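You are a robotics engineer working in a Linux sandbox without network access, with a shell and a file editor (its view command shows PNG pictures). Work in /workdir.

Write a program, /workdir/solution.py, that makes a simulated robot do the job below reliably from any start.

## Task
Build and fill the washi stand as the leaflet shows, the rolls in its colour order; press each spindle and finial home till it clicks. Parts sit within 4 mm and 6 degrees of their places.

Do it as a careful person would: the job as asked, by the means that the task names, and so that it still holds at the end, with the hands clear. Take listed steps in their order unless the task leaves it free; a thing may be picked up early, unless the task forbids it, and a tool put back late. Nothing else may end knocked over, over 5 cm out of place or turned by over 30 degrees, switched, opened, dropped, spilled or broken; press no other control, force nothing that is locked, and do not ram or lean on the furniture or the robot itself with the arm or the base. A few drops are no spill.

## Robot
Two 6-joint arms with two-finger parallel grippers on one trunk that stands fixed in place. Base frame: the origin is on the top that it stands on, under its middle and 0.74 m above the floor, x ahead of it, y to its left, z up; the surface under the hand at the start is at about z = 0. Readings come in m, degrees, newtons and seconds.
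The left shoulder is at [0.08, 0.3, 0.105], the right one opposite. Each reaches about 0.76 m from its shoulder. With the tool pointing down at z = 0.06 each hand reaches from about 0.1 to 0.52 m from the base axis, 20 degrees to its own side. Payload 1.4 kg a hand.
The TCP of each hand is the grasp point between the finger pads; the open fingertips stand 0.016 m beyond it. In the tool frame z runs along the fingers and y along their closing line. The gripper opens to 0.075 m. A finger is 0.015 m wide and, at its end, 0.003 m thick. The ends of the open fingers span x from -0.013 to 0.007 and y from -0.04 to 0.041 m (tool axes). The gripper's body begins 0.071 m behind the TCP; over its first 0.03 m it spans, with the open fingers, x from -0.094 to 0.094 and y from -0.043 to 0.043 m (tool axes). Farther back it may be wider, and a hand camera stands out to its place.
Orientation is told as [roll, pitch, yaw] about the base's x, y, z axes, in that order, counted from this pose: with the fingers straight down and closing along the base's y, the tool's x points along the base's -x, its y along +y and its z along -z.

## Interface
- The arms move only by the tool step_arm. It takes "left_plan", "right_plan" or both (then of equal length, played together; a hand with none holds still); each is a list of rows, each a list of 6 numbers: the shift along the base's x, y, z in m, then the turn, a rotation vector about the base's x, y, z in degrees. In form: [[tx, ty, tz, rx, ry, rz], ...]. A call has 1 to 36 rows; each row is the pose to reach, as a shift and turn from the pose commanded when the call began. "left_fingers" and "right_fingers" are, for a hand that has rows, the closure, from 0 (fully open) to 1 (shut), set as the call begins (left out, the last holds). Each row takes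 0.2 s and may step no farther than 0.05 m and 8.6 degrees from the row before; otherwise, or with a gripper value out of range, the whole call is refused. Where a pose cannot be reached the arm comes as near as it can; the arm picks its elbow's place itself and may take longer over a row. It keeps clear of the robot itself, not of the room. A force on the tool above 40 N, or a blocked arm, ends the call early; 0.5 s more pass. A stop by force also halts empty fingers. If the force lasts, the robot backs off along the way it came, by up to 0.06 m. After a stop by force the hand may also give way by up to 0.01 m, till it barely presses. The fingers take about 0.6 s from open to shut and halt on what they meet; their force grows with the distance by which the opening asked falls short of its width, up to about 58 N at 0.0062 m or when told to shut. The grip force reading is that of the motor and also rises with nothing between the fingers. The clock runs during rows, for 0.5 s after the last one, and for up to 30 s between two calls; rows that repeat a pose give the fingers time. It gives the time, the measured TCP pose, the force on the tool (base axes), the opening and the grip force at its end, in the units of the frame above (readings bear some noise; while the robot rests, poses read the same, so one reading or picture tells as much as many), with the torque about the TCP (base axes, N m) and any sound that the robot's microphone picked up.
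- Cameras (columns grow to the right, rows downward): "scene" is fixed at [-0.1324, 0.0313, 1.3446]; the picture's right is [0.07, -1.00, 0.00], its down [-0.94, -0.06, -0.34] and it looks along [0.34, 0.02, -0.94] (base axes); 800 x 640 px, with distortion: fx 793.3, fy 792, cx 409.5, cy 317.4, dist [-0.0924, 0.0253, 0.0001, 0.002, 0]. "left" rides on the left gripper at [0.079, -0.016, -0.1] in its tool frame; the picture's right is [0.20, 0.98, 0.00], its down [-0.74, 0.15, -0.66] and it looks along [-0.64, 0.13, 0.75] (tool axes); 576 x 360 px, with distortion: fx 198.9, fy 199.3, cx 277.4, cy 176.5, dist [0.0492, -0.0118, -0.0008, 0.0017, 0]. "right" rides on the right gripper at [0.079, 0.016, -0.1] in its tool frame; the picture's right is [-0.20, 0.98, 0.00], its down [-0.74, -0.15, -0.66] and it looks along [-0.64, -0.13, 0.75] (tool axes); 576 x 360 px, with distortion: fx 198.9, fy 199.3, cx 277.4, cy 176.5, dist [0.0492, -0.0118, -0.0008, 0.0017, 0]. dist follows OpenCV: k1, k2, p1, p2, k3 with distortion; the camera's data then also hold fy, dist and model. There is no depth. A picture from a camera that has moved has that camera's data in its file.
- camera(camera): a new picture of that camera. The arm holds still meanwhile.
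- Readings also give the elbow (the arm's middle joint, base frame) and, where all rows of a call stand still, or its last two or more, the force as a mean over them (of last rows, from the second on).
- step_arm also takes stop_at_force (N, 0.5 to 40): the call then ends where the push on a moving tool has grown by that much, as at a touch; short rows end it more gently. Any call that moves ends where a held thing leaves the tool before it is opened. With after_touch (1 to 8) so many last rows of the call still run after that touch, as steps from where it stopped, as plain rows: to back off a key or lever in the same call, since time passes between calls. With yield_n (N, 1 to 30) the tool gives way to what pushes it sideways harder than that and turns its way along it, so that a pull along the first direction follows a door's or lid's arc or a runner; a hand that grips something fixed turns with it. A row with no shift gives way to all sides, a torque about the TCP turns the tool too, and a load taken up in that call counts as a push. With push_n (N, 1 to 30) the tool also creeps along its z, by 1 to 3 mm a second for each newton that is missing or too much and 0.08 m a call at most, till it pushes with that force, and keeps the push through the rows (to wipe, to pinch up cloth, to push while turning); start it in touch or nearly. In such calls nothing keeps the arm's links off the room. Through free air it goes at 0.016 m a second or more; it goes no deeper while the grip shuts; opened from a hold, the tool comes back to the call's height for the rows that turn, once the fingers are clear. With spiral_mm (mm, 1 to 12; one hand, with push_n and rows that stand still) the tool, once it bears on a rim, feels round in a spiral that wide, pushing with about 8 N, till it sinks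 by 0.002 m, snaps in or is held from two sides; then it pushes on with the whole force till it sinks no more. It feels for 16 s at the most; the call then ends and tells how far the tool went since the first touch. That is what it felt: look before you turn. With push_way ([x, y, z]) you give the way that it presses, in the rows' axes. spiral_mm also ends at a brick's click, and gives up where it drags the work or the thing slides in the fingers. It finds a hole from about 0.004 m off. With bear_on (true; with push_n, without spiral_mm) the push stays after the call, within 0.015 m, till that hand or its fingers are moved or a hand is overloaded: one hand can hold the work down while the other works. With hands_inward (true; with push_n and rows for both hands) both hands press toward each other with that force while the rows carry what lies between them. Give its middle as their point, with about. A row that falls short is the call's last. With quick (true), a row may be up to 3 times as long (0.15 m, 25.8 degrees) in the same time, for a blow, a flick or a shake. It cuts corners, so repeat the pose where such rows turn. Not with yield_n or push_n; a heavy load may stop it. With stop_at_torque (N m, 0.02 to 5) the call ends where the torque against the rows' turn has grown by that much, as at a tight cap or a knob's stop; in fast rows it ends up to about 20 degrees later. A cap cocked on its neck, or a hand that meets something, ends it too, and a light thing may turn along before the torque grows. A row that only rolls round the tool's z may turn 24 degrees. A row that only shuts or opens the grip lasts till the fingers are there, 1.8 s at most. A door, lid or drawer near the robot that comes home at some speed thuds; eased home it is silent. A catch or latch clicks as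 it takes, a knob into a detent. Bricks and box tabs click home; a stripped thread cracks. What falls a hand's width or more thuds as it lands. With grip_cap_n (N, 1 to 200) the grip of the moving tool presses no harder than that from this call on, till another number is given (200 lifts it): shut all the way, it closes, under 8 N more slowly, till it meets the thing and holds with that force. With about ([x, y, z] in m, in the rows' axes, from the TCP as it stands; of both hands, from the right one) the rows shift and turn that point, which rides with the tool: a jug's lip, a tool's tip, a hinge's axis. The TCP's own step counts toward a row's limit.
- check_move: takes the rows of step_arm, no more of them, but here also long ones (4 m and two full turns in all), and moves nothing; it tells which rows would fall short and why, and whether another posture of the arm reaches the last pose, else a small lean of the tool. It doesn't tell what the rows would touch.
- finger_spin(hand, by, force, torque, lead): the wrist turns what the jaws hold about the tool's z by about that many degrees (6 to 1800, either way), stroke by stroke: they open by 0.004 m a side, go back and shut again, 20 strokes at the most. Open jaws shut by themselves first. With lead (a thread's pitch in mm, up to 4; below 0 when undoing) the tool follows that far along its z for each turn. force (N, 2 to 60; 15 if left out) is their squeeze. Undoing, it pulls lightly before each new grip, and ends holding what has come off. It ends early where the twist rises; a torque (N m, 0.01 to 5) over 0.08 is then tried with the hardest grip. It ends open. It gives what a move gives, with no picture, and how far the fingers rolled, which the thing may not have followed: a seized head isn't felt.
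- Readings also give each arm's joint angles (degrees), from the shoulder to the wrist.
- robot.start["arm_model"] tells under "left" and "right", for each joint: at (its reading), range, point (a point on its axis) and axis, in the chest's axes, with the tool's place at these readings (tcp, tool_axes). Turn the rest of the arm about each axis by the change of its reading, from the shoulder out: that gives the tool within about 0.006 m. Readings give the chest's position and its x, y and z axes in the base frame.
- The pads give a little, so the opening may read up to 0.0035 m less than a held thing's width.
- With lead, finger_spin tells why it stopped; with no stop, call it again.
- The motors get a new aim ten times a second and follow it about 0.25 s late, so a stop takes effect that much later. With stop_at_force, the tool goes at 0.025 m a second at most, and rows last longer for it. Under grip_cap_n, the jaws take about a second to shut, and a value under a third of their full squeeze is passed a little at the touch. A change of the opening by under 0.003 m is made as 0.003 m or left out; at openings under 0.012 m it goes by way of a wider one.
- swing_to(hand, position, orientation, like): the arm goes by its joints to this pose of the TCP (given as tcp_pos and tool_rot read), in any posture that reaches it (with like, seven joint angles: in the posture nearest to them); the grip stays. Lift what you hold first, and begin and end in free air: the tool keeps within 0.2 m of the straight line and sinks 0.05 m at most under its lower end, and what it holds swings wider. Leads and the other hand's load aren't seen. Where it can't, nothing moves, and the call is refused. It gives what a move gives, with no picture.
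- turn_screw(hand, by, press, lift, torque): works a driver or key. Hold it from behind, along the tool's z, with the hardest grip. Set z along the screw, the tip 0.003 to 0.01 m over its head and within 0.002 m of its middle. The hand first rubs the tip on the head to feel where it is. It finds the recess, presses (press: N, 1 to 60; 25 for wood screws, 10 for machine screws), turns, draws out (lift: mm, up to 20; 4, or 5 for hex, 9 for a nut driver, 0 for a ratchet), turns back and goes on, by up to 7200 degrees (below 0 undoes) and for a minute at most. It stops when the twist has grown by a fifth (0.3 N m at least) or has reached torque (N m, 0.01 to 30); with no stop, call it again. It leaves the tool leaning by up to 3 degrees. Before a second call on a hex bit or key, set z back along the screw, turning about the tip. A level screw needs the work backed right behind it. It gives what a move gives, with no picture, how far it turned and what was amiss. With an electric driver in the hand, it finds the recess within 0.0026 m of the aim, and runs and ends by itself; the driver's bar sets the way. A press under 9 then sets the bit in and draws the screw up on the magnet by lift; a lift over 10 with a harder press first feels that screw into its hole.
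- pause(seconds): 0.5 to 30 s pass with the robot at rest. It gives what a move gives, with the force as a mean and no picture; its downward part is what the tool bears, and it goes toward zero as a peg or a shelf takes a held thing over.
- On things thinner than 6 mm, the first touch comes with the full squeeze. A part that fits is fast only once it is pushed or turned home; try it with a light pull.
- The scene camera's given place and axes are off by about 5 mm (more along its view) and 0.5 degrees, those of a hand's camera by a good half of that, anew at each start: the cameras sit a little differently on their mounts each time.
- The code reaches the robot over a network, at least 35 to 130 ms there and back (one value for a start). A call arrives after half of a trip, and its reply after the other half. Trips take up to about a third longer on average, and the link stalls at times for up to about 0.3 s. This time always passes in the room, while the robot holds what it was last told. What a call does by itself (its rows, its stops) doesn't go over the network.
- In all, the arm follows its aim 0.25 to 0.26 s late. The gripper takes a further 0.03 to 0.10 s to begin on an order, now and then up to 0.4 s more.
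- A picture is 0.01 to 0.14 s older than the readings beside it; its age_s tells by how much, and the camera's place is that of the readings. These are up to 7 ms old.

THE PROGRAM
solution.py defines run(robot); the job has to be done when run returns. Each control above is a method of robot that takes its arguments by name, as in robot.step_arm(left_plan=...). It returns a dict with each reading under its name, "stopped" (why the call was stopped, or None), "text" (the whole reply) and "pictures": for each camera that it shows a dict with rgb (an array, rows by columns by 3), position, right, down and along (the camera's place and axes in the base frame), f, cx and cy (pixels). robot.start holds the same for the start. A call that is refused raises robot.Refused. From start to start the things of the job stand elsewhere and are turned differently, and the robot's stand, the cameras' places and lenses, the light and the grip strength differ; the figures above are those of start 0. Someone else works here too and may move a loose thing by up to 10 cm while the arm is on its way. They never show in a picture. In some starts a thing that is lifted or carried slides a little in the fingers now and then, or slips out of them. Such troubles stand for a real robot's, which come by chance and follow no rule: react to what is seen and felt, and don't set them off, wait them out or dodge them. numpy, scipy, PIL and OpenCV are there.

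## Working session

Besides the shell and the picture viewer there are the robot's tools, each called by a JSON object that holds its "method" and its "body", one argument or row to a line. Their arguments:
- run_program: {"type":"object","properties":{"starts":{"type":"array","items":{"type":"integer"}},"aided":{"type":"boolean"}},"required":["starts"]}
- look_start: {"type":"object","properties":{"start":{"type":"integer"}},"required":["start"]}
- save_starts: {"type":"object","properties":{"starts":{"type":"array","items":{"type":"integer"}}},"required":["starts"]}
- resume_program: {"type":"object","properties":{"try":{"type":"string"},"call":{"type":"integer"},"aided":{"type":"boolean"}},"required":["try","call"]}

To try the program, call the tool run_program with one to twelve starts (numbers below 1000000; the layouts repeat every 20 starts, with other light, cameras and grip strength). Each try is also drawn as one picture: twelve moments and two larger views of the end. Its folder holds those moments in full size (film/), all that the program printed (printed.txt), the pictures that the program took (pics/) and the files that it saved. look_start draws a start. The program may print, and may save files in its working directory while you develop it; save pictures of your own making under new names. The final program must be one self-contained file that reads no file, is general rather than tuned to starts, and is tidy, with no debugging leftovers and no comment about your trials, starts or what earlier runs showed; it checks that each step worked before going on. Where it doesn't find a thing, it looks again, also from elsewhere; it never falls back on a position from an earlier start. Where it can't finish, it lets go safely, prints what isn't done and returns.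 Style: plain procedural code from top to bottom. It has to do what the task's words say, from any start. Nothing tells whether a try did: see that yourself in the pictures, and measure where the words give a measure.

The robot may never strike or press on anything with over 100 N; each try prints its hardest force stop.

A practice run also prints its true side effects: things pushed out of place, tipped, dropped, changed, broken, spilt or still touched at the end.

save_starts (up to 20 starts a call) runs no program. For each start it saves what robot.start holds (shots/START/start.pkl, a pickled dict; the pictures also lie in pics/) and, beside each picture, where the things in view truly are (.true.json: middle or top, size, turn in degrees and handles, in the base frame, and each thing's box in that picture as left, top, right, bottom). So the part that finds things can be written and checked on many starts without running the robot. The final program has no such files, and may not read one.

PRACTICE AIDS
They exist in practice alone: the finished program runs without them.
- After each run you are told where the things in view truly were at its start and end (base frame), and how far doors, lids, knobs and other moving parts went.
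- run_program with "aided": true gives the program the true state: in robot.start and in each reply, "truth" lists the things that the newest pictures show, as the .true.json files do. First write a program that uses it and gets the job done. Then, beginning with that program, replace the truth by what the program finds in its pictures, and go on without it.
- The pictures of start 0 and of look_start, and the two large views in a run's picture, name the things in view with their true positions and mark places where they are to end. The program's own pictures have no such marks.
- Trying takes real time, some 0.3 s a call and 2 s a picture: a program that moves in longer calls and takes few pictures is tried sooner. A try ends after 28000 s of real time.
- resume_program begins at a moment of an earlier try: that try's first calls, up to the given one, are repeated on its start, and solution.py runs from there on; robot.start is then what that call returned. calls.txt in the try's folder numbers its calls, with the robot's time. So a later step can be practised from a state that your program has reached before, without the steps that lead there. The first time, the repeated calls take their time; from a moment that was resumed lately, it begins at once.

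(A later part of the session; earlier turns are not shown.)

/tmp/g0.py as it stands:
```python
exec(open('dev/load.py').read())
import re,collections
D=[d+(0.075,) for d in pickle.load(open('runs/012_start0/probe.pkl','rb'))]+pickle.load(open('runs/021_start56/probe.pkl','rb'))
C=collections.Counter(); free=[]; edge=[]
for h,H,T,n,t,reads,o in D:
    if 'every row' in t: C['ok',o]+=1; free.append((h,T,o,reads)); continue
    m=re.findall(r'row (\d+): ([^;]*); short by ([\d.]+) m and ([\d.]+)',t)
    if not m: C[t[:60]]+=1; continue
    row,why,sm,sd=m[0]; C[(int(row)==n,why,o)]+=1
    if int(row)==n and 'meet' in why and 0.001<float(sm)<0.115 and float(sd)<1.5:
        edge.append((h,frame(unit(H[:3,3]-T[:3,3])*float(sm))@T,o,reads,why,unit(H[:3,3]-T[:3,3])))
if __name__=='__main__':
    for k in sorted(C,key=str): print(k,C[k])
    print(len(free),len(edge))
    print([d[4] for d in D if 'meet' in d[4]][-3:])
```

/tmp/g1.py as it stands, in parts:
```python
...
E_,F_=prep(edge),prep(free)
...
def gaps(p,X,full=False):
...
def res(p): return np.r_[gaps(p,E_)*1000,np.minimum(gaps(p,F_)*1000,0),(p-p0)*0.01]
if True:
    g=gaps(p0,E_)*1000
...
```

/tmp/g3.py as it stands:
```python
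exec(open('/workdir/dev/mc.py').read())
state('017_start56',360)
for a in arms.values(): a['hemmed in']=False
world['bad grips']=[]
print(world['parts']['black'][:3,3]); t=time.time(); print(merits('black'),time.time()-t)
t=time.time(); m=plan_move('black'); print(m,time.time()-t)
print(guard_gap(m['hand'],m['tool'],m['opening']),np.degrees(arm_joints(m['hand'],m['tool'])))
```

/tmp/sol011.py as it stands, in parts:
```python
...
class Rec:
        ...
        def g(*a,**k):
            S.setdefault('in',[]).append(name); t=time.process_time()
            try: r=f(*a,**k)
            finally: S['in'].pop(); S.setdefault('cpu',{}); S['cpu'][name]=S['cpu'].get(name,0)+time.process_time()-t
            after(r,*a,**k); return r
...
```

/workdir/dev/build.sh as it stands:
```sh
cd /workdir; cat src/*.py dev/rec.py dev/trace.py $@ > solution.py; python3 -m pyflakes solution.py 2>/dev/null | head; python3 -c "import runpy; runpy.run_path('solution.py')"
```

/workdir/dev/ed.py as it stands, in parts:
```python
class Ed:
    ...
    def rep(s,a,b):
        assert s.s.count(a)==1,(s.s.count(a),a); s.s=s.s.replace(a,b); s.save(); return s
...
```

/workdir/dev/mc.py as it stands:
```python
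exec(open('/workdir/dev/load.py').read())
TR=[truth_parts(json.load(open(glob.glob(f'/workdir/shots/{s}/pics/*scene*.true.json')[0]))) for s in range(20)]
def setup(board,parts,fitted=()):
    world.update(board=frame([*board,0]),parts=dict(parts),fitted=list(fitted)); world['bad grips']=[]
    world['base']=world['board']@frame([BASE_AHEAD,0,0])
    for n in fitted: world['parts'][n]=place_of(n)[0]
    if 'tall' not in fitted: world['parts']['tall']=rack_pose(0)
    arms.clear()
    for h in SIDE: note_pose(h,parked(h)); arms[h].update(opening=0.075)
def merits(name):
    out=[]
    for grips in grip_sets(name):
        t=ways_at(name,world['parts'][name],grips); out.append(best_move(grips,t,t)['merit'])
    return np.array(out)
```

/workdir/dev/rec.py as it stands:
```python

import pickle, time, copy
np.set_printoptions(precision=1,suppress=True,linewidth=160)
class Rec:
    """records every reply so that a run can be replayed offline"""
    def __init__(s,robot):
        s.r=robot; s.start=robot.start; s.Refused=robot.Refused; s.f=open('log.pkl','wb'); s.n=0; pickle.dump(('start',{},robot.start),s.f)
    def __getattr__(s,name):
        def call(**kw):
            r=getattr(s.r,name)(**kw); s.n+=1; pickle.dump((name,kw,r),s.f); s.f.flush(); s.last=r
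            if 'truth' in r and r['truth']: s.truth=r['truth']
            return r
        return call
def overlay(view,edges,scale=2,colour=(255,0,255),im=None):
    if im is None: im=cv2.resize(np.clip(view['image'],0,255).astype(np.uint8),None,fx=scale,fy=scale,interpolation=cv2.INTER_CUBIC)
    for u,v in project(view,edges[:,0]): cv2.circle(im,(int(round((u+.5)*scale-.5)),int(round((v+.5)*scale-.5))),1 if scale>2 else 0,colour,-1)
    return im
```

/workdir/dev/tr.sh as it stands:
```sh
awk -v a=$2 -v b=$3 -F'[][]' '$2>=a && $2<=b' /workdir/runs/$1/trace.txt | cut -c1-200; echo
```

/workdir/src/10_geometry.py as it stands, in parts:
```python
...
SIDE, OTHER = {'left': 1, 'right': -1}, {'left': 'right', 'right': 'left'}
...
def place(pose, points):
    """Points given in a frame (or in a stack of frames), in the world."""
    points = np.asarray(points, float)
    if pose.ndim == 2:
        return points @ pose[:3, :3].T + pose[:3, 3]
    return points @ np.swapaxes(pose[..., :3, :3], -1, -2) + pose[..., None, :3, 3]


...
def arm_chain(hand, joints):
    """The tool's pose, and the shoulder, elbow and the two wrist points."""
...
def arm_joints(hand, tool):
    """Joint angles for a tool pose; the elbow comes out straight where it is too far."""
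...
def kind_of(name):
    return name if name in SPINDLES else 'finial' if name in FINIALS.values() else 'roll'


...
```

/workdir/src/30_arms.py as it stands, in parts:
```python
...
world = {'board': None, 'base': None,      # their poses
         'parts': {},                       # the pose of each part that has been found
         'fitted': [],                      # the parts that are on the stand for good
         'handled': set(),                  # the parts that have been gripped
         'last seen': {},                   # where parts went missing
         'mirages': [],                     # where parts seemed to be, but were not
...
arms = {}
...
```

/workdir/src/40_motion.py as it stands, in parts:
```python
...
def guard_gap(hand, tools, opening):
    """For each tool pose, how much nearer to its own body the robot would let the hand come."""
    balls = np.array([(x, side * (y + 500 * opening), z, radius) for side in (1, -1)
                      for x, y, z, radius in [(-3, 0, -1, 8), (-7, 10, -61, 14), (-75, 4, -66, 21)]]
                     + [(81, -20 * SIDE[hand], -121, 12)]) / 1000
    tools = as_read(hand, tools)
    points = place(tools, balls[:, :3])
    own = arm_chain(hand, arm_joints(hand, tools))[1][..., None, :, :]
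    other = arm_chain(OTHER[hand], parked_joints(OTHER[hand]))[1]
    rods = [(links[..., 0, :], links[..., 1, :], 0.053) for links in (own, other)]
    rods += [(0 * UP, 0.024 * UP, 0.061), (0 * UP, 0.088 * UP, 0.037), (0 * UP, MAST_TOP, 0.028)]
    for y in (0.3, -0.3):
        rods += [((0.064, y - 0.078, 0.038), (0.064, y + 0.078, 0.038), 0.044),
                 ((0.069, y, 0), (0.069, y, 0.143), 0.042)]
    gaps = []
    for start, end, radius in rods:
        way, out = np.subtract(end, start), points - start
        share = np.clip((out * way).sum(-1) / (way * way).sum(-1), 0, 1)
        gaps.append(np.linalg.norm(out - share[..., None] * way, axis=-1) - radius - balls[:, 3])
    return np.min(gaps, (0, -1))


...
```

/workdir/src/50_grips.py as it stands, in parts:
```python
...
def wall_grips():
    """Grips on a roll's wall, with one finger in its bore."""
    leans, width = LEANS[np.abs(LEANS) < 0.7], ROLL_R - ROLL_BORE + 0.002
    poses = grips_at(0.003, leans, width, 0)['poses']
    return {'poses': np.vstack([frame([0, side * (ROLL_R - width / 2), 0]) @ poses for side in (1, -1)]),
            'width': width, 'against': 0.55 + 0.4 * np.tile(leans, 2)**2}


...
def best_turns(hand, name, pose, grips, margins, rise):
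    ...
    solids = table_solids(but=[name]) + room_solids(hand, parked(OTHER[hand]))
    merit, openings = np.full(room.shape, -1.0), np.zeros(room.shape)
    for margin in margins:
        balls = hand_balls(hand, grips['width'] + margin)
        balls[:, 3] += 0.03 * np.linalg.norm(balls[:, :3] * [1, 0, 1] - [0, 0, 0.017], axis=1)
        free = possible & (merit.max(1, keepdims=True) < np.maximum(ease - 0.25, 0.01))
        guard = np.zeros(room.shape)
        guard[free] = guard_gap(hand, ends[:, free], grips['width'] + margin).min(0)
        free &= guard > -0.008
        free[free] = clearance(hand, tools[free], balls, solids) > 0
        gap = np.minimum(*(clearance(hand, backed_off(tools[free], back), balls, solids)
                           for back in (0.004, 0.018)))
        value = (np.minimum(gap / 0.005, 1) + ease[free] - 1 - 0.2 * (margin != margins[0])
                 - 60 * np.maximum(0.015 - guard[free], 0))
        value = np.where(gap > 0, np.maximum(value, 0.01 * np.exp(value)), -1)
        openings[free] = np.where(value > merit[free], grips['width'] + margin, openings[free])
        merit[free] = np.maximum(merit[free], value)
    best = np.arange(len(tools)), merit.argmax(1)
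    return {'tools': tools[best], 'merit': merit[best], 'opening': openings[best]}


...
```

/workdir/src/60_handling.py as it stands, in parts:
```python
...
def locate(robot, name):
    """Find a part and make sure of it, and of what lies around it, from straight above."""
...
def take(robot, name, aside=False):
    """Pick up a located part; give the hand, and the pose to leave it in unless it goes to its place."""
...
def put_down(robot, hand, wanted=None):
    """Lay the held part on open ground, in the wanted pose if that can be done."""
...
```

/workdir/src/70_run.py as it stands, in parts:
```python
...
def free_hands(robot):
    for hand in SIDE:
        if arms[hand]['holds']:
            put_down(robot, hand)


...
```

```bash
cd /workdir; export OMP_NUM_THREADS=1 OPENBLAS_NUM_THREADS=1; sed 's/^if True:/if False:/' /tmp/g1.py > /tmp/g5.py; cat >> /tmp/g5.py <<'E'
p=pickle.load(open('/tmp/gp.pkl','rb')); g=gaps(p,E_)*1000
np.set_printoptions(precision=0,suppress=True,linewidth=200)
print((g>12).sum())
for i in np.argsort(-g)[:60]:
    h,T,o,reads,why,d=edge[i]; j=arm_joints(h,T); L=E_[3][i]; s=SIDE[h]; m=np.array([1,s,1])*1000
    print(f'{g[i]:3.0f}',h[0],why[-5:],f'{o*1000:2.0f}','tcp',T[:3,3]*m,'cam',place(T,[0.081,-0.02*s,-0.121])*m,'elb',L[1]*m,'w',L[2]*m,L[3]*m,'j',np.degrees(j)*[s,1,1,1,s,s])
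E
python3 /tmp/g5.py
```

```text
80
 51 l r arm 35 tcp [  13. -119.   96.] cam [118. -55. 175.] elb [ 55. 133. 324.] w [  48. -119.  338.] [  47. -127.  264.] j [-92.  34.  67.  74. -24.  58.]
 49 l r arm  0 tcp [ 148. -149.   90.] cam [   2. -163.  107.] elb [ 55. 110. 307.] w [  49. -142.  305.] [  49. -144.  231.] j [-91.  40.  64.  74.  50. -88.]
 46 l r arm 75 tcp [ 264. -200.   53.] cam [ 127. -164.   90.] elb [116.  93. 284.] w [ 183. -150.  274.] [ 191. -181.  207.] j [-75.  47.  59.  48.  33. -41.]
 45 l r arm 35 tcp [  77. -116.  134.] cam [147. -46. 243.] elb [ 55. 146. 333.] w [  48. -102.  377.] [  47. -112.  304.] j [-92.  30.  63.  78.  -3.  61.]
 45 l r arm  0 tcp [ 186. -172.  158.] cam [  39. -162.  157.] elb [ 65. 103. 301.] w [  72. -142.  359.] [  72. -161.  287.] j [-88.  42.  48.  75.  55. -66.]
 42 l r arm  0 tcp [ 127. -164.   95.] cam [  -8. -173.  151.] elb [ 66.  94. 292.] w [  72. -155.  332.] [  73. -161.  258.] j [-88.  45.  50.  81.  33. -82.]
 42 l  body  0 tcp [184. 122.  34.] cam [161. 165. 173.] elb [ 60. 295. 369.] w [ 45. 101. 209.] [ 46. 106. 135.] j [-94.  -3. 146.  41.  40.  66.]
 41 r r arm 59 tcp [ 124. -161.  143.] cam [ -21. -171.  169.] elb [ 49. 112. 308.] w [  34. -134.  362.] [  34. -141.  288.] j [-93.  40.  52.  83.  47. -91.]
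 40 l r arm  0 tcp [ 118. -161.  150.] cam [ 45. -55. 222.] elb [ 70. 131. 323.] w [  83. -113.  386.] [  85. -141.  318.] j [-87.  34.  55.  69.  15. -13.]
 39 l r arm 59 tcp [  56. -109.   80.] cam [ 69. -14. 191.] elb [ 57. 127. 320.] w [  52. -125.  324.] [  52. -133.  250.] j [-91.  35.  68.  71.  -3.  17.]
 39 r  body 75 tcp [ -6. 166. 129.] cam [-25. 231. 259.] elb [ 71. 331. 364.] w [-11.  93. 362.] [ -8. 101. 288.] j [-109.  -12.  116.   83.   -2.  -18.]
 39 l r arm  0 tcp [  14. -111.   58.] cam [ -62. -108.  183.] elb [ 60.  95. 293.] w [  60. -157.  293.] [  60. -149.  219.] j [-90.  45.  59.  83.  -2. -64.]
 38 l r arm 59 tcp [  22. -119.   94.] cam [-65. -86. 208.] elb [ 56. 129. 321.] w [  50. -123.  337.] [  50. -129.  264.] j [-91.  35.  65.  75.   3. -61.]
 38 r  body 75 tcp [105.  83. 121.] cam [-40.  74. 143.] elb [ 67. 330. 364.] w [ 10.  86. 339.] [ 12.  96. 265.] j [-103.  -11.  121.   78.   47. -104.]
 38 l r arm 35 tcp [  53. -111.   55.] cam [102. -50. 179.] elb [ 40. 107. 303.] w [  13. -144.  293.] [  14. -142.  219.] j [-96.  41.  65.  76.   1.  47.]
 35 l r arm  0 tcp [  35. -139.  101.] cam [ 87. -30. 185.] elb [ 53. 156. 338.] w [ 40. -96. 342.] [  39. -120.  272.] j [-93.  28.  75.  58.  -9.  33.]
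 35 l  body 35 tcp [ 95. 126. 114.] cam [127. 162. 253.] elb [ 64. 320. 366.] w [ 12.  75. 334.] [ 15.  88. 261.] j [-102.   -9.  120.   79.   13.   52.]
 34 r r arm 59 tcp [  60. -119.   64.] cam [ 31. -41. 185.] elb [ 61.  87. 285.] w [  61. -164.  304.] [  61. -164.  230.] j [-90.  47.  53.  81.   1.  -5.]
 33 l  body 35 tcp [ 21. 162.  86.] cam [-16. 233. 209.] elb [ 70. 331. 364.] w [ -7.  95. 319.] [ -4. 104. 246.] j [-108.  -12.  125.   73.    6.  -18.]
 33 l  body 75 tcp [ 71.  95. 112.] cam [-65. 115. 164.] elb [ 68. 334. 363.] w [  9.  90. 347.] [ 10.  94. 273.] j [-104.  -12.  120.   76.   35.  -83.]
 33 r  body  0 tcp [-26. 146.  28.] cam [-89. 142. 161.] elb [ 60. 300. 368.] w [ 33.  78. 253.] [ 34.  92. 180.] j [-97.  -4. 135.  60.  -9. -67.]
 32 l r arm  0 tcp [ 164. -149.   70.] cam [  22. -175.   98.] elb [ 69.  87. 285.] w [  80. -165.  293.] [  79. -161.  219.] j [-88.  47.  55.  81.  44. -89.]
 30 l  body  0 tcp [12. 92. 60.] cam [-105.  126.  142.] elb [ 76. 348. 359.] w [ -3. 115. 304.] [ -5. 109. 230.] j [-109.  -15.  132.   59.   22.  -84.]
 29 r r arm 59 tcp [ 142. -182.  128.] cam [   5. -149.  168.] elb [ 65.  96. 294.] w [  71. -149.  355.] [  71. -167.  284.] j [-89.  44.  46.  76.  37. -59.]
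 28 l r arm  0 tcp [  71. -120.   73.] cam [ 24. -39. 187.] elb [ 65. 102. 300.] w [  70. -149.  315.] [  70. -153.  241.] j [-89.  42.  58.  76.   4. -12.]
 28 l r arm 35 tcp [  34. -146.   98.] cam [139. -77. 174.] elb [ 61. 126. 319.] w [  63. -126.  340.] [  63. -138.  267.] j [-90.  36.  63.  71. -23.  63.]
 28 l r arm 35 tcp [  54. -139.   74.] cam [-35. -78. 174.] elb [ 59. 119. 314.] w [  57. -133.  319.] [  57. -144.  245.] j [-90.  38.  65.  69.   9. -44.]
 27 r  body 75 tcp [ 83. 115. 107.] cam [ 97. 178. 239.] elb [ 62. 311. 367.] w [ 11.  67. 332.] [ 13.  75. 259.] j [-102.   -7.  119.   75.   13.   34.]
 26 r r arm 35 tcp [ 172. -184.   81.] cam [  28. -196.  106.] elb [ 70.  88. 286.] w [  81. -164.  301.] [  82. -174.  227.] j [-87.  47.  54.  72.  46. -82.]
 26 l r arm 75 tcp [ 207. -221.   50.] cam [  81. -167.  103.] elb [102.  81. 274.] w [ 149. -167.  280.] [ 155. -196.  212.] j [-79.  50.  52.  54.  26. -40.]
 26 r  body 75 tcp [  0. 139. 115.] cam [-31. 229. 228.] elb [ 77. 341. 361.] w [-19. 108. 357.] [-20. 107. 283.] j [-112.  -14.  119.   74.    8.  -21.]
 26 r r arm 75 tcp [ 114. -122.  103.] cam [149. -61. 232.] elb [ 54. 109. 306.] w [  45. -142.  333.] [  45. -142.  259.] j [-92.  40.  57.  82.  11.  57.]
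 25 l  body 59 tcp [-51. 168.  71.] cam [-87. 182. 213.] elb [ 65. 324. 365.] w [ 17.  89. 286.] [ 20. 102. 213.] j [-101.  -10.  132.   68.  -17.  -54.]
 24 r  body  0 tcp [  5. 120. 105.] cam [-55. 190. 220.] elb [ 67. 330. 364.] w [  9.  85. 347.] [  9.  84. 273.] j [-103.  -11.  119.   72.    5.  -37.]
 23 l  body 75 tcp [  56. -109.  121.] cam [-89. -84. 127.] elb [ 23. 167. 341.] w [-46. -75. 329.] [-46. -77. 255.] j [-106.   26.   80.   71.   53.  -87.]
 23 l  body 75 tcp [ 78.  68. 136.] cam [-56. 118. 171.] elb [ 73. 348. 360.] w [  7. 105. 363.] [  4.  95. 289.] j [-105.  -15.  118.   69.   41.  -71.]
 22 l r arm 35 tcp [  65. -118.   48.] cam [ 77. -28. 163.] elb [ 53. 110. 307.] w [  43. -142.  290.] [  43. -147.  216.] j [-92.  40.  67.  69.   2.  22.]
 22 r  body 75 tcp [137. 151.  59.] cam [156. 148. 205.] elb [ 58. 279. 369.] w [ 37.  56. 252.] [ 40.  85. 184.] j [-95.   0. 131.  72.  19.  62.]
 22 r  body 75 tcp [-27. 180.  76.] cam [-66. 191. 217.] elb [ 62. 310. 367.] w [ 25.  74. 286.] [ 28.  95. 215.] j [-99.  -6. 129.  74. -13. -43.]
 22 l  body 35 tcp [138. 177.  77.] cam [ 98. 196. 218.] elb [ 57. 263. 368.] w [ 39.  43. 246.] [ 42.  80. 181.] j [-95.   4. 129.  77.  26.  23.]
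 21 l  body 75 tcp [ 98. 150.  95.] cam [117. 186. 236.] elb [ 62. 310. 367.] w [ 22.  68. 309.] [ 25.  87. 237.] j [-99.  -6. 124.  78.  12.  41.]
 21 l r arm 35 tcp [ 160. -221.   63.] cam [  29. -156.   82.] elb [ 67. 114. 310.] w [  77. -134.  269.] [  78. -174.  206.] j [-88.  39.  74.  35.  38. -41.]
 21 l  body 75 tcp [ 44. 121.  82.] cam [ 69. 204. 200.] elb [ 68. 338. 362.] w [ 14.  95. 322.] [ 14.  92. 248.] j [-103.  -13.  126.   65.    3.   22.]
 21 l  body 75 tcp [150. 170.  70.] cam [133. 179. 215.] elb [ 58. 271. 369.] w [ 40.  54. 242.] [ 43.  87. 176.] j [-95.   2. 132.  73.  26.  42.]
 21 r  body 59 tcp [  21. -176.  100.] cam [-115. -122.  116.] elb [  8. 123. 312.] w [ -64. -118.  314.] [ -68. -134.  241.] j [-106.   38.   65.   64.   49.  -69.]
 21 l r arm  0 tcp [ 140. -137.   58.] cam [167. -67. 185.] elb [ 75.  76. 272.] w [  92. -175.  293.] [  92. -173.  219.] j [-86.  51.  48.  82.   7.  47.]
 20 l  body 59 tcp [-41. 148.  65.] cam [-100.  202.  188.] elb [ 75. 340. 361.] w [-12. 110. 304.] [-12. 110. 230.] j [-111.  -14.  131.   63.   -2.  -55.]
 20 l r arm  0 tcp [  11. -169.   28.] cam [ 39. -51. 110.] elb [ 45. 123. 317.] w [  25. -124.  268.] [  23. -150.  199.] j [-95.  37.  78.  44.  -8.  15.]
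 20 r  body 59 tcp [ 69. 133.  67.] cam [ 77. 201. 197.] elb [ 62. 311. 367.] w [ 24.  71. 298.] [ 25.  80. 224.] j [-99.  -7. 126.  67.   7.  21.]
 18 r  body  0 tcp [26. 98. 75.] cam [-32. 192. 173.] elb [ 70. 343. 361.] w [ 15. 100. 320.] [ 13.  88. 247.] j [-103.  -14.  127.   58.   11.  -28.]
 18 l  body  0 tcp [ 81. 136.  98.] cam [ 72. 177. 239.] elb [ 55. 271. 369.] w [ 16.  30. 306.] [ 20.  53. 236.] j [-99.   2. 116.  81.  11.  20.]
 18 r r arm 75 tcp [  67. -147.  127.] cam [ 58. -31. 215.] elb [ 60. 136. 326.] w [  59. -113.  368.] [  59. -136.  298.] j [-90.  33.  61.  68.   1.   8.]
 18 l r arm  0 tcp [  99. -164.  103.] cam [ 33. -60. 183.] elb [ 65. 122. 317.] w [  71. -128.  343.] [  72. -152.  273.] j [-88.  37.  61.  63.  12. -13.]
 17 l r arm 59 tcp [  50. -135.   65.] cam [  3. -52. 176.] elb [ 64. 110. 307.] w [  69. -142.  309.] [  69. -152.  235.] j [-89.  40.  63.  68.  -1. -21.]
 17 l  body 75 tcp [145. 128.  27.] cam [146. 160. 170.] elb [ 57. 264. 368.] w [ 43.  56. 227.] [ 44.  74. 155.] j [-94.   4. 134.  56.  23.  51.]
 17 l  body  0 tcp [ 95. 135.  61.] cam [ 97. 184. 199.] elb [ 58. 283. 369.] w [ 28.  50. 277.] [ 30.  67. 205.] j [-97.  -1. 126.  69.  12.  29.]
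 16 r r arm 75 tcp [  35. -153.   72.] cam [ 34. -36. 161.] elb [ 53. 133. 324.] w [  43. -119.  313.] [  42. -142.  243.] j [-92.  34.  72.  55.  -3.   5.]
 16 r  body  0 tcp [101. 455.  36.] cam [ 67. 467. 179.] elb [-55. 221. 315.] w [145. 358. 246.] [149. 361. 172.] j [ 34. -37. 157.  56.  23.  96.]
 16 l r arm 75 tcp [ 116. -193.   30.] cam [  95. -229.  171.] elb [137.  67. 243.] w [ 216. -172.  242.] [ 215. -168.  168.] j [-72.  58.  45.  79. -21. -90.]
 15 l  body  0 tcp [ 78. 138.  53.] cam [ 82. 199. 187.] elb [ 60. 298. 368.] w [ 28.  64. 279.] [ 29.  76. 206.] j [-98.  -4. 128.  65.   8.  22.]
```

```bash
cd /workdir; export OMP_NUM_THREADS=1 OPENBLAS_NUM_THREADS=1; cat > /tmp/e6.py <<'E'
exec(open('/workdir/dev/ed.py').read())
e=Ed('40_motion.py')
e.rep('''    points = place(tools, balls[:, :3])
    own = arm_chain(hand, arm_joints(hand, tools))[1][..., None, :, :]
''','''    own = arm_chain(hand, arm_joints(hand, tools))[1][..., None, :, :]
    points = np.concatenate([place(tools, balls[:, :3]), own[..., 2, :]], -2)
    radii = np.r_[balls[:, 3], 0.065]
''').rep("- radius - balls[:, 3])","- radius - radii)")
e=Ed('50_grips.py')
e.rep("guard > -0.008","guard > -0.005").rep("60 * np.maximum(0.015 - guard[free], 0)","50 * np.maximum(0.022 - guard[free], 0)")
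E
python3 /tmp/e6.py; python3 /tmp/g3.py; cat > /tmp/g6.py <<'E'
exec(open('/workdir/dev/mc.py').read())
for s in range(20):
    T=TR[s]
    if s==0: print(T.keys(), type(T[list(T)[0]]))
    break
E
python3 /tmp/g6.py; cat dev/shim.py; cat /tmp/m2.py; cat dev/short.py
```

```text
[ 0.02 -0.17  0.01]
[0.28 0.   0.21] 1.6976842880249023
{'hand': 'right', 'merit': np.float64(0.2800289980913905), 'tool': array([[ 0.84, -0.5 ,  0.22,  0.02],
       [-0.48, -0.87, -0.13, -0.17],
       [ 0.26, -0.  , -0.97,  0.02],
       [ 0.  ,  0.  ,  0.  ,  1.  ]]), 'rest': None, 'opening': np.float64(0.0588), 'width': 0.0428} 2.7851459980010986
0.007850897182436964 [123.28  -4.35 137.86  59.97  -6.68 -25.86]
dict_keys(['pink', 'red', 'orange', 'yellow', 'green', 'teal', 'blue', 'purple', 'black', 'white', 'short', 'finial 1', 'medium', 'finial 2', 'tall', 'finial 3']) <class 'numpy.ndarray'>

def truth_things(truth):
    return truth['things'] if isinstance(truth,dict) else truth
def truth_parts(truth):
    parts={}; k=0
    for t in truth_things(truth):
        c=np.array(t['centre'],float); n=t['name'].split()[0]
        if 'roll' in t['name']: parts[n]=frame(c)
        elif 'finial' in t['name']:
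            k+=1; parts[f'finial {k}']=frame(c-[0,0,FINIAL_H/2])
        elif 'spindle' in t['name']:
            a=np.radians(t['yaw']-90); ax=UP if t['tilt']<45 else np.array([np.cos(a),np.sin(a),0])
            parts[n]=frame_along(c-ax*(BODY[n]+STUD-TENON)/2,ax)
    return parts
BOARDS=[(.37,.05),(.32,0),(.37,.05),(.37,-.05),(.37,-.05),(.37,-.05),(.32,-.05),(.32,0),(.32,-.1),(.37,.15),(.32,0),(.37,-.15),(.37,-.05),(.32,-.05),(.37,0),(.37,.15),(.32,-.1),(.37,-.1),(.37,.05),(.37,-.15)]
def truth_world(truth):
    world['parts']=truth_parts(truth); world['fitted']=[]
    c=world['parts']['tall'][:3,3]
    world['board']=frame([round(c[0]-RACK_AHEAD,2),round(c[1],2),0]); world['base']=world['board']@frame([BASE_AHEAD,0,0])
exec(open('/workdir/dev/mc.py').read())
rng=np.random.default_rng(int(sys.argv[1])); out=[]
pool=[(middle_of(n,P)[:2],middle_of(n,P)[:2]-BOARDS[s]) for s in range(20) for n,P in TR[s].items() if n not in SPINDLES]
while len(out)<250:
    k=rng.integers(3,len(PARTS)); n=PARTS[k]; b=np.array((rng.choice([0.32,0.37]),rng.choice(np.arange(-.15,.16,.05))))
    a,rel=pool[rng.integers(len(pool))]
    p=np.r_[rel+b+rng.normal(size=2)*0.02,0]
    setup(b,{},PARTS[:k])
    if p[0]<0.02 or p[0]>0.54: continue
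    p[2]=ground(p)
    if distance_to(p+0.02*UP,table_solids()[1:3]+furniture())<0.032: continue
    P=world['parts'][n]=frame(p)@resting_poses(n,False)[0]
    m=plan_move(n); out.append((n,b,P,m['merit'],m.get('rest') is not None,merits(n).max() if m['merit']<0.1 else 1))
pickle.dump(out,open(f'/tmp/gen{sys.argv[1]}.pkl','wb'))
exec(open('/workdir/dev/load.py').read())
import re
for run in sys.argv[1:]:
    last=None
    for k,(name,kw,r) in enumerate(log_of(run)):
        for l in r.get('text','').split('\n'):
            if 'out of reach' in l:
                h=l.split()[0]; why=re.findall(r'row \d+: ([^;]*); short by ([\d.]+) m and ([\d.]+)',l); key=(h,why[0][0] if why else l)
                if not (last and last[0]==key and k-last[1]<3):
                    take_readings(r); world['board']=frame([0.35,0,0])
                    print(run,k,h,why[:1] or l,np.round(r[h+'_tcp_pos'],3).tolist(),np.round(np.degrees(arms[h]['joints'])).astype(int).tolist(),f"guard {guard_gap(h,arms[h]['read'])*1000:.0f} open {arms[h]['opening']*1000:.0f}")
                last=(key,k)
```

```bash
cd /workdir; cat > dev/tw.py <<'E'

_gs=grip_sets
def add_part(robot,name):
    global grip_sets
    if kind_of(name)!='roll': return
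    for k in range(2):
      try:
        free_hands(robot)
        locate(robot,name); print(name,'at',world['parts'][name][:3,3]*1000)
        grip_sets=lambda n:[dict(wall_grips(),against=wall_grips()['against']-0.4)]
        hand,rest=take(robot,name,aside=True)
        print(name,'held',arms[hand]['opening'],arms[hand]['holds'][1][:3,2],arms[hand]['holds'][1][:3,3]*1000)
        put_down(robot,hand,rest); print(name,'left at',world['parts'][name][:3,3]*1000)
        return
      except Failed as e: print(name,e)
      finally: grip_sets=_gs
PARTS=[p for p in PARTS]; PARTS.remove('black'); PARTS.insert(0,'black')
E
bash dev/build.sh dev/tw.py
```

```text
(no output)
```

{"method": "run_program", "body": {
  "starts": [56,19],
  "aided": true
}}

```text
start 56: the program ran to its end; ended at 499 s after 267 calls; force stops 2, the hardest at 40 N; side effects: none; picture: runs/022_start56/film.png
truly, at the start (base frame, m): pink washi roll middle [0.364, -0.186, 0.015], turned -105.0 degrees; red washi roll middle [0.145, -0.042, 0.012], turned 133.0 degrees; orange washi roll middle [0.113, -0.19, 0.008], turned -66.0 degrees; yellow washi roll middle [0.152, 0.115, 0.013], turned 69.0 degrees; green washi roll middle [0.451, -0.294, 0.015], turned -77.0 degrees; teal washi roll middle [0.334, -0.028, 0.015], turned -26.0 degrees; blue washi roll middle [0.374, 0.257, 0.011], turned -58.0 degrees; purple washi roll middle [0.214, -0.424, 0.015], turned -78.0 degrees; black washi roll middle [0.036, -0.175, 0.008], turned -8.0 degrees; white washi roll middle [0.334, 0.107, 0.015], turned -163.0 degrees; short beech spindle middle [0.464, -0.062, 0.02], turned 180.0 degrees; walnut finial middle [0.448, 0.253, 0.015], turned -73.0 degrees; medium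 beech spindle middle [0.394, 0.089, 0.02], turned 171.0 degrees; walnut finial middle [0.292, -0.489, 0.012], turned -148.0 degrees; tall beech spindle middle [0.425, -0.1, 0.06], turned 90.0 degrees; walnut finial middle [0.357, 0.04, 0.019], turned 11.0 degrees
truly, at the end (base frame, m): pink washi roll middle [0.364, -0.185, 0.015], turned -102.0 degrees; red washi roll middle [0.255, 0.177, 0.015], turned 112.0 degrees; orange washi roll middle [0.232, 0.081, 0.015], turned -59.0 degrees; yellow washi roll middle [0.151, 0.11, 0.013], turned 70.0 degrees; green washi roll middle [0.252, -0.299, 0.015], turned -40.0 degrees; teal washi roll middle [0.372, -0.3, 0.015], turned -61.0 degrees; blue washi roll middle [0.374, 0.198, 0.015], turned -92.0 degrees; purple washi roll middle [0.255, -0.397, 0.015], turned -73.0 degrees; black washi roll middle [0.041, -0.176, 0.008], turned -9.0 degrees; white washi roll middle [0.39, -0.399, 0.015], turned 150.0 degrees; short beech spindle middle [0.465, -0.062, 0.02], turned 1.0 degrees; walnut finial middle [0.448, 0.253, 0.015], turned -73.0 degrees; medium beech spindle middle [0.394, 0.093, 0.02], turned 88.0 degrees; walnut finial middle [0.292, -0.489, 0.012], turned -148.0 degrees; tall beech spindle middle [0.425, -0.1, 0.06], turned 90.0 degrees; walnut finial middle [0.357, 0.04, 0.019], turned 12.0 degrees
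[11] black at [  22.9 -173.9    7.8]
[25] black the fingers did not close on it
[28] black at [  23.1 -173.4    7.9]
[51] black the fingers did not close on it
[53] pink the right arm did not get there
[57] pink at [ 353.2 -184.4   14.6]
[67] pink the fingers did not close on it
[70] red at [132.5 -40.8  12. ]
[79] red the fingers did not close on it
[83] red at [133.7 -40.5  12. ]
[95] red held 0.0103 [-0.2 -0.  -1. ] [-3.1 16.6 13.6]
[102] red left at [240.  181.5  14.5]
[105] orange at [ 100.5 -189.3    7.8]
[118] orange the fingers did not close on it
[121] orange at [  98.7 -189.8    7.8]
[131] orange held 0.0103 [-0.2  0.  -1. ] [ -2.9 -16.2  13. ]
[137] orange left at [220.   81.5  14.5]
[139] yellow at [139.8 115.9  12.6]
[150] yellow the fingers did not close on it
[154] yellow at [139.5 111.1  12.3]
[165] yellow the fingers did not close on it
[168] green at [ 440.6 -292.3   14.5]
[179] green held 0.0094 [-0.2  0.  -1. ] [-1.6 16.7 14.9]
[186] green left at [ 240.  -298.5   14.5]
[188] teal at [322.5 -26.5  14.6]
[196] teal held 0.0096 [-0.2 -0.  -1. ] [-3.4 16.4 13.5]
[203] teal left at [ 360.  -298.5   14.5]
[206] blue at [362.7 259.5  10.8]
[217] blue held 0.0091 [ 0.  0. -1.] [-3.2 16.6 17.2]
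[223] blue left at [360.  201.5  14.5]
[226] purple at [ 202.9 -422.7   15.9]
[236] purple held 0.0096 [ 0.  0. -1.] [ -3.7 -17.2  17.9]
[243] purple left at [ 240.  -398.5   14.5]
[246] white at [321.9 108.8  14.8]
[260] white held 0.0106 [-0.2 -0.  -1. ] [-3.1 16.6 13.3]
[266] white left at [ 380.  -398.5   14.5]
[266] The stand is built and filled.

start 19: the program ran to its end; ended at 559 s after 300 calls; force stops 0; side effects: none; picture: runs/022_start19/film.png
truly, at the start (base frame, m): pink washi roll middle [0.431, -0.209, 0.015], turned -141.0 degrees; red washi roll middle [0.343, 0.076, 0.015], turned -38.0 degrees; orange washi roll middle [0.311, -0.387, 0.015], turned 78.0 degrees; yellow washi roll middle [0.348, 0.195, 0.013], turned -175.0 degrees; green washi roll middle [0.46, -0.359, 0.015], turned -97.0 degrees; teal washi roll middle [0.411, -0.056, 0.015], turned -68.0 degrees; blue washi roll middle [0.279, 0.196, 0.013], turned 118.0 degrees; purple washi roll middle [0.419, -0.511, 0.011], turned -135.0 degrees; black washi roll middle [0.179, -0.321, 0.008], turned 135.0 degrees; white washi roll middle [0.468, 0.056, 0.015], turned -122.0 degrees; short beech spindle middle [0.52, -0.08, 0.02], turned 140.0 degrees; walnut finial middle [0.217, 0.135, 0.019], turned 84.0 degrees; medium beech spindle middle [0.493, -0.274, 0.02], turned -131.0 degrees; tall beech spindle middle [0.475, -0.15, 0.06], turned 90.0 degrees; walnut finial middle [0.427, -0.119, 0.019], turned 153.0 degrees; tape project board middle [0.37, -0.15, 0.012], turned -90.0 degrees
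truly, at the end (base frame, m): pink washi roll middle [0.163, -0.069, 0.008], turned -69.0 degrees; red washi roll middle [0.364, 0.049, 0.015], turned -33.0 degrees; orange washi roll middle [0.302, -0.349, 0.015], turned 100.0 degrees; yellow washi roll middle [0.384, 0.149, 0.015], turned -112.0 degrees; green washi roll middle [0.424, -0.351, 0.015], turned -94.0 degrees; teal washi roll middle [0.412, -0.056, 0.015], turned -69.0 degrees; blue washi roll middle [0.447, 0.028, 0.023], turned 103.0 degrees; purple washi roll middle [0.361, -0.428, 0.015], turned -119.0 degrees; black washi roll middle [0.264, 0.05, 0.015], turned 107.0 degrees; white washi roll middle [0.469, 0.055, 0.015], turned -122.0 degrees; short beech spindle middle [0.515, -0.078, 0.02], turned 154.0 degrees; walnut finial middle [0.217, 0.135, 0.019], turned 84.0 degrees; medium beech spindle middle [0.492, -0.277, 0.02], turned -107.0 degrees; walnut finial middle [0.226, -0.504, 0.015], turned 11.0 degrees; tall beech spindle middle [0.475, -0.15, 0.06], turned 90.0 degrees; walnut finial middle [0.427, -0.119, 0.019], turned 153.0 degrees
[41] black at [ 176.4 -332.2    7.5]
[48] black the fingers did not close on it
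[51] black at [ 178.6 -333.3    7.6]
[60] black held 0.0097 [-0.1 -0.  -1. ] [-3.6 16.4 14.7]
[67] black left at [260.   40.8  14.5]
[69] pink at [ 428.6 -218.5   14.6]
[77] pink held 0.01 [-0.2 -0.  -1. ] [-2.3 16.3 14.4]
[83] pink left at [160.  -79.2   7.5]
[86] red at [339.7  67.1  14.6]
[95] red the fingers did not close on it
[99] red at [338.7  65.7  14.5]
[112] red held 0.0092 [-0.2 -0.  -1. ] [-1.7 16.5 14.3]
[118] red left at [360.   40.8  14.5]
[120] orange at [ 308.9 -396.8   14.6]
[128] orange held 0.0097 [-0.2  0.  -1. ] [ -2.1 -16.7  14. ]
[134] orange left at [ 300.  -359.2   14.5]
[137] yellow at [344.6 186.7  13.6]
[145] yellow held 0.0095 [-0.2  0.  -1. ] [ -2.6 -16.2  13.5]
[151] yellow left at [380.  140.8  14.5]
[154] green at [ 457.8 -367.7   14.7]
[163] green held 0.0103 [-0.2 -0.  -1. ] [-2.5 16.4 13.8]
[170] green left at [ 420.  -359.2   14.5]
[172] teal at [408.3 -64.7  14.6]
[183] teal the fingers did not close on it
[186] teal at [409.3 -64.1  14.6]
[197] teal the fingers did not close on it
[200] blue at [275.  187.8  13.2]
[208] blue held 0.0103 [ 0.2 -0.  -1. ] [ -4.8 -15.6  16.6]
[219] blue left at [440.   20.8  14.5]
[222] purple at [ 420.2 -521.9    7.5]
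[232] purple held 0.0089 [-0.2 -0.  -1. ] [-2.8 16.7 13.4]
[239] purple left at [ 360.  -439.2   14.5]
[267] white it could not be made out from close by
[299] white at [550.  -49.5  14.6]
[299] white no grip on it is within reach
[299] The stand is built and filled.
```

```bash
cd /workdir; head -60 runs/022_start56/trace.txt | cut -c1-200; grep -n "STOP" runs/022_start56/trace.txt
```

```text
[0]    spot scene  15 missing ['green']
[3]    spot scene  ['green'] missing []
[5]    look r 553/0.74 1.7d 12.5mm stand 167/0.93 
[7]    look r 662/0.81 0.1d 2.6mm stand 167/0.93 
[9]    look r 633/0.79 0.4d 1.4mm stand 167/0.93 
[11]    look r 383/0.89 0.7d 1.3mm stand 246/0.96 
[11]    spot right  ['black', 'orange'] missing []
[11] !! black at [  22.9 -173.9    7.8]
[11]  plan black 0.50 right at [  22.9 -173.9    7.8] ax [0.0, -0.0, 1.0] lean -20 w9 o25 RELAY
[12]   NOT ALLOWED right hand would fall short: row 21, 22, 23, 24, 25, 26, 27, 28, 29, 30, 31, 32, 33, 34 (row 21: the arm would meet the robot's body; short by 0.002 m and 4.0 degrees; no clear post
[12]  plan black 0.50 right at [  22.9 -173.9    7.8] ax [0.0, -0.0, 1.0] lean -20 w9 o25 RELAY
[13]   NOT ALLOWED right hand would fall short: row 18, 19, 20, 21, 22, 23, 24, 25, 26, 27, 28, 29, 30, 31, 32, 33, 34 (row 18: the arm would meet the robot's body; short by 0.002 m and 3.0 degrees; n
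[13]  plan black 0.49 right at [  22.9 -173.9    7.8] ax [0.0, -0.0, 1.0] lean 20 w9 o25 RELAY
[14]   NOT ALLOWED right hand would fall short: row 22, 23, 24, 25, 26, 27, 28, 29, 30, 31, 32, 33, 34 (row 22: the arm would meet the robot's body; short by 0.005 m and 8.0 degrees; no clear posture 
[14]  plan black 0.35 right at [  22.9 -173.9    7.8] ax [0.0, -0.0, 1.0] lean -15 w9 o25 RELAY
[15]   NOT ALLOWED right hand would fall short: row 18, 19, 20, 21, 22, 23, 24, 25, 26, 27, 28, 29, 30, 31, 32, 33, 34 (row 18: the arm would meet the robot's body; short by 0.002 m and 5.0 degrees; n
[15]  plan black 0.50 right at [  22.9 -173.9    7.8] ax [0.0, -0.0, 1.0] lean -10 w9 o25 RELAY
[16]   NOT ALLOWED right hand would fall short: row 25, 28, 29, 30, 33 (row 25: the arm would meet the robot's body; short by 0.003 m and 2.0 degrees; another posture of the arm reaches the last pose)
[16]  plan black 0.50 right at [  22.9 -173.9    7.8] ax [0.0, -0.0, 1.0] lean 5 w9 o25 RELAY
[17]   NOT ALLOWED right hand would fall short: row 22, 23, 24, 25, 26, 27, 28, 29, 30, 31, 32, 33, 34 (row 22: the arm would meet the robot's body; short by 0.005 m and 7.0 degrees; no clear posture 
[17]  plan black 0.50 right at [  22.9 -173.9    7.8] ax [0.0, -0.0, 1.0] lean -5 w9 o25 RELAY
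[20]    look r 92/0.97 0.3d 1.6mm stand 0/0.00 
[20]    refit 78 m0.98 c0.92 [0.  1.3 0.4]
[24]   STOP None stopped in row 1 (right hand): the force on the tool passed its limit at 40 N (the readings are from after the stop); the commanded pose is now the measured one ['close_on']
[25] !! black the fingers did not close on it
[28]    look r 383/0.88 0.4d 1.1mm stand 248/0.96 
[28]    spot right  ['black', 'orange'] missing []
[28] !! black at [  23.1 -173.4    7.9]
[28]  plan black 0.50 right at [  23.1 -173.4    7.9] ax [0.0, -0.0, 1.0] lean 5 w9 o25 RELAY
[29]   NOT ALLOWED right hand would fall short: row 22, 23, 24, 25, 28, 29, 30, 31, 32, 33, 34 (row 22: the arm would meet the robot's body; short by 0.002 m and 3.0 degrees; no clear posture reaches 
[29]  plan black 0.48 right at [  23.1 -173.4    7.9] ax [0.0, -0.0, 1.0] lean 5 w9 o25 RELAY
[30]   NOT ALLOWED right hand would fall short: row 23, 24, 25, 28, 29, 30, 31, 32, 33, 34 (row 23: the arm would meet the robot's body; short by 0.005 m and 7.0 degrees; no clear posture reaches the 
[30]  plan black 0.48 right at [  23.1 -173.4    7.9] ax [0.0, -0.0, 1.0] lean 5 w9 o25 RELAY
[31]   NOT ALLOWED right hand would fall short: row 23, 24, 25, 26, 27, 28, 29, 30, 31, 32, 33, 34 (row 23: the arm would meet the robot's body; short by 0.006 m and 8.0 degrees; no clear posture reac
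[31]  plan black 0.26 left at [  23.1 -173.4    7.9] ax [0.0, -0.0, 1.0] lean 20 w9 o25 RELAY
[34]    look l 507/0.80 2.9d 23.6mm stand 248/0.96 
[36]    look l 645/0.83 0.2d 7.4mm stand 248/0.96 
[38]    look l 542/0.77 0.7d 2.6mm stand 248/0.96 
[38]   NOT ALLOWED taken
[38]  plan black 0.50 left at [  23.1 -173.4    7.9] ax [0.0, -0.0, 1.0] lean -25 w9 o25 RELAY
[39]   NOT ALLOWED left hand would fall short: row 24, 25, 28, 29, 30, 31, 32, 33, 34 (row 24: the arm would meet the robot's body; short by 0.003 m and 2.0 degrees; no clear posture reaches the last 
[39]  plan black 0.24 left at [  23.1 -173.4    7.9] ax [0.0, -0.0, 1.0] lean 20 w9 o25 RELAY
[40]   NOT ALLOWED left hand would fall short: row 24, 25, 26, 27, 28, 29, 30, 31, 32, 33, 34 (row 24: the arm would meet the robot's body; short by 0.014 m and 3.0 degrees; no clear posture reaches t
[40]  plan black 0.20 right at [  23.1 -173.4    7.9] ax [0.0, -0.0, 1.0] lean -20 w9 o25 RELAY
[44]    look r 62/0.95 0.1d 0.4mm stand 0/0.00 
[44]    refit 55 m0.90 c0.80 [-1.   2.1  0.4]
[51]   STOP None stopped in row 1 (right hand): the force on the tool passed its limit at 40 N (the readings are from after the stop); the commanded pose is now the measured one ['close_on']
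[51] !! black the fingers did not close on it
[53] !! pink the right arm did not get there
[57]    look r 509/0.81 0.7d 3.6mm stand 132/0.98 
[57]    spot right  ['pink', 'green', 'tall'] missing []
[57] !! pink at [ 353.2 -184.4   14.6]
[57]  plan pink 0.50 right at [ 353.2 -184.4   14.6] ax [-0.01, -0.0, 1.0] lean -25 w9 o25 RELAY
[60]    look r 509/0.70 0.5d 2.2mm stand 82/0.95 
[60]    refit 55 m0.93 c0.91 [-0.2 -0.2  0. ]
[67] !! pink the fingers did not close on it
[70]    look r 555/0.74 0.4d 2.3mm stand 239/0.89 
[70]    spot right  ['red'] missing []
[70] !! red at [132.5 -40.8  12. ]
[70]  plan red 0.50 left at [132.5 -40.8  12. ] ax [-0.19, -0.01, 0.98] lean -5 w9 o25 RELAY
24:[24]   STOP None stopped in row 1 (right hand): the force on the tool passed its limit at 40 N (the readings are from after the stop); the commanded pose is now the measured one ['close_on']
47:[51]   STOP None stopped in row 1 (right hand): the force on the tool passed its limit at 40 N (the readings are from after the stop); the commanded pose is now the measured one ['close_on']
```

```bash
cd /workdir; grep -n "spot" runs/022_start19/trace.txt | cut -c1-220 | head -40; bash dev/tr.sh 022_start19 206 300 | cut -c1-200
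```

```text
1:[0]    spot scene  13 missing ['medium', 'green', 'finial 3']
2:[3]    spot scene  ['green', 'medium'] missing ['finial 3']
7:[11]    spot right  [] missing ['finial 3']
12:[20]    spot left  [] missing ['finial 3']
14:[22]    spot left  [] missing ['finial 3']
16:[25]    spot right  [] missing ['finial 3']
18:[27]    spot right  [] missing ['finial 3']
20:[29]    spot right  [] missing ['finial 3']
22:[32]    spot left  [] missing ['finial 3']
24:[35]    spot right  [] missing ['finial 3']
26:[37]    spot right  [] missing ['finial 3']
28:[39]    spot right  ['finial 3'] missing []
30:[41]    spot right  ['black'] missing []
37:[51]    spot right  ['black'] missing []
48:[62]    spot right  ['finial 1', 'red'] missing []
51:[69]    spot right  ['pink', 'finial 2', 'tall', 'short'] missing ['medium']
62:[79]    spot right  [] missing ['medium']
65:[86]    spot left  ['yellow', 'red', 'black', 'white'] missing ['medium', 'blue', 'finial 1']
72:[99]    spot left  ['yellow', 'red', 'black', 'white'] missing ['medium', 'blue', 'finial 1']
83:[114]    spot right  [] missing ['black', 'medium', 'white']
86:[120]    spot right  ['orange'] missing ['medium']
97:[130]    spot right  [] missing ['medium']
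100:[137]    spot left  ['yellow', 'blue'] missing ['medium']
111:[147]    spot left  ['red'] missing ['medium']
114:[154]    spot right  ['green', 'medium'] missing ['short']
125:[165]    spot right  ['medium'] missing ['short']
128:[172]    spot right  ['teal', 'red', 'tall', 'finial 2', 'white'] missing ['short']
135:[186]    spot right  ['red', 'teal', 'tall', 'finial 2'] missing ['short']
142:[200]    spot left  ['blue', 'yellow', 'finial 1'] missing ['short']
153:[210]    spot left  ['red', 'teal'] missing ['short']
156:[222]    spot right  ['purple'] missing ['short']
167:[234]    spot right  ['green'] missing ['short', 'orange']
170:[241]    spot right  ['tall', 'medium'] missing ['short', 'white', 'finial 2']
172:[243]    spot right  ['tall', 'finial 2'] missing ['short', 'white']
174:[245]    spot right  ['tall', 'finial 2', 'short'] missing ['white']
176:[247]    spot right  ['tall', 'finial 2', 'white'] missing ['short']
177:[247]    spot right odd [] missing ['short']
180:[249]    spot right  ['teal', 'blue', 'finial 2', 'tall', 'short'] missing ['red', 'white']
181:[249]    spot right odd [] missing ['white']
182:[249]    spot right  [] missing ['white']
[206]   gripped blue 0.0105 off [-1.1  1.2 -2.5]
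[208]    look l 146/0.97 0.2d 0.6mm stand 0/0.00 
[208]    hold 122 m0.79/0.82 s0.78 shift 2.1
[208] !! blue held 0.0103 [ 0.2 -0.  -1. ] [ -4.8 -15.6  16.6]
[210]    look l 347/0.82 0.5d 2.3mm stand 40/0.97 
[210]    hold 122 m0.88/0.83 s0.87 shift 0.2
[210]    spot left  ['red', 'teal'] missing ['short']
[219] !! blue left at [440.   20.8  14.5]
[222]    look r 175/1.00 0.4d 2.1mm stand 0/0.00 
[222]    spot right  ['purple'] missing ['short']
[222] !! purple at [ 420.2 -521.9    7.5]
[222]  plan purple 0.50 right at [ 420.2 -521.9    7.5] ax [-0.0, -0.01, 1.0] lean 10 w9 o25 RELAY
[225]    look r 173/1.00 0.4d 2.6mm stand 0/0.00 
[225]    refit 53 m0.77 c0.85 [-0.8 -0.3  0.1]
[230]   gripped purple 0.0089 off [0.2 0.3 0.1]
[232]    look r 169/1.00 0.3d 1.7mm stand 0/0.00 
[232]    hold 113 m0.66/0.57 s0.60 shift 1.4
[232] !! purple held 0.0089 [-0.2 -0.  -1. ] [-2.8 16.7 13.4]
[234]    look r 178/0.91 0.5d 1.8mm stand 0/0.00 
[234]    hold 113 m0.63/0.68 s0.62 shift 0.3
[234]    spot right  ['green'] missing ['short', 'orange']
[239] !! purple left at [ 360.  -439.2   14.5]
[241]    look r 454/0.67 0.1d 1.8mm stand 0/0.00 
[241]    spot right  ['tall', 'medium'] missing ['short', 'white', 'finial 2']
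[243]    look r 276/0.80 0.3d 2.6mm stand 0/0.00 
[243]    spot right  ['tall', 'finial 2'] missing ['short', 'white']
[245]    look r 363/0.66 0.1d 1.9mm stand 0/0.00 
[245]    spot right  ['tall', 'finial 2', 'short'] missing ['white']
[247]    look r 332/0.89 0.1d 2.3mm stand 92/0.97 
[247]    spot right  ['tall', 'finial 2', 'white'] missing ['short']
[247]    spot right odd [] missing ['short']
[247]    refit 6 m0.59 c0.80 [ 0.2 -0.2 -0. ]
[249]    look r 453/0.72 0.2d 2.0mm stand 80/0.92 
[249]    spot right  ['teal', 'blue', 'finial 2', 'tall', 'short'] missing ['red', 'white']
[249]    spot right odd [] missing ['white']
[249]    spot right  [] missing ['white']
[249]    refit -0 m0.15 c0.29 [  9.3 -15.6   0.2]
[251]    spot scene  [] missing ['white']
[253]    look r 117/0.97 0.5d 3.4mm stand 0/0.00 
[253]    spot right  [] missing ['white']
[256]    look l 362/0.71 0.4d 0.8mm stand 101/0.97 
[256]    spot left  [] missing ['white']
[258]    look l 196/0.74 0.3d 1.8mm stand 0/0.00 
[258]    spot left  [] missing ['white']
[261]    look r 452/0.79 0.6d 2.6mm stand 197/0.97 
[261]    spot right  [] missing ['white']
[263]    look r 559/0.79 0.3d 1.3mm stand 135/0.98 
[263]    spot right  [] missing ['white']
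[265]    look r 366/0.77 0.3d 2.3mm stand 0/0.00 
[265]    spot right  ['white'] missing []
[267]    look r 338/0.87 0.1d 1.5mm stand 98/0.97 
[267]    spot right  ['tall', 'teal', 'finial 2', 'white'] missing ['short']
[267] !! white it could not be made out from close by
[269]    spot scene  [] missing ['white']
[271]    look r 119/0.98 0.5d 3.1mm stand 0/0.00 
[271]    spot right  [] missing ['white']
[274]    look l 361/0.71 0.4d 0.7mm stand 99/0.96 
[274]    spot left  [] missing ['white']
[276]    look l 196/0.74 0.3d 1.6mm stand 0/0.00 
[276]    spot left  [] missing ['white']
[279]    look r 449/0.81 0.5d 2.3mm stand 196/0.97 
[279]    spot right  [] missing ['white']
[281]    look r 555/0.78 0.3d 1.5mm stand 134/0.98 
[281]    spot right  [] missing ['white']
[283]    look r 369/0.77 0.3d 2.1mm stand 0/0.00 
[283]    spot right  [] missing ['white']
[286]    look l 456/0.85 0.9d 5.3mm stand 195/0.90 
[286]    spot left  [] missing ['white']
[289]    look r 570/0.81 0.3d 1.2mm stand 217/0.96 
[289]    spot right  ['white'] missing []
[291]    look r 330/0.88 0.4d 2.0mm stand 0/0.00 
[291]    spot right  ['tall', 'medium', 'white'] missing []
[293]    look r 269/0.71 0.1d 1.8mm stand 0/0.00 
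[293]    spot right  ['tall', 'finial 2', 'white'] missing ['short']
[295]    look r 429/0.66 0.2d 1.8mm stand 21/0.94 
[295]    spot right  ['teal', 'tall', 'blue', 'finial 2', 'red', 'white'] missing ['short']
[295]    spot right odd [] missing ['short']
[295]    refit 10 m0.58 c0.89 [-0.3  0.8 -0. ]
[297]    look r 232/0.76 0.3d 0.5mm stand 0/0.00 
[297]    spot right  ['tall', 'short', 'blue'] missing ['teal', 'white', 'finial 2']
[299]    look r 357/0.63 0.1d 1.3mm stand 0/0.00 
[299]    spot right  ['teal', 'tall', 'blue', 'white'] missing ['short', 'finial 2']
[299]    spot right odd [] missing ['short', 'finial 2']
[299]    refit 10 m0.57 c0.86 [-0.  -0.1  0.1]
[299]    spot right odd ['finial 2'] missing []
[299] !! white at [550.  -49.5  14.6]
[299]  plan white -1.00
[299] !! white no grip on it is within reach
[299] !! The stand is built and filled.
[300] cpu {'fit': 64, 'colour_match': 6, 'fit_resting': 63, 'spot_parts': 82, 'route': 3, 'settle_view': 6, 'look': 14, 'plan_move': 23} 139
```

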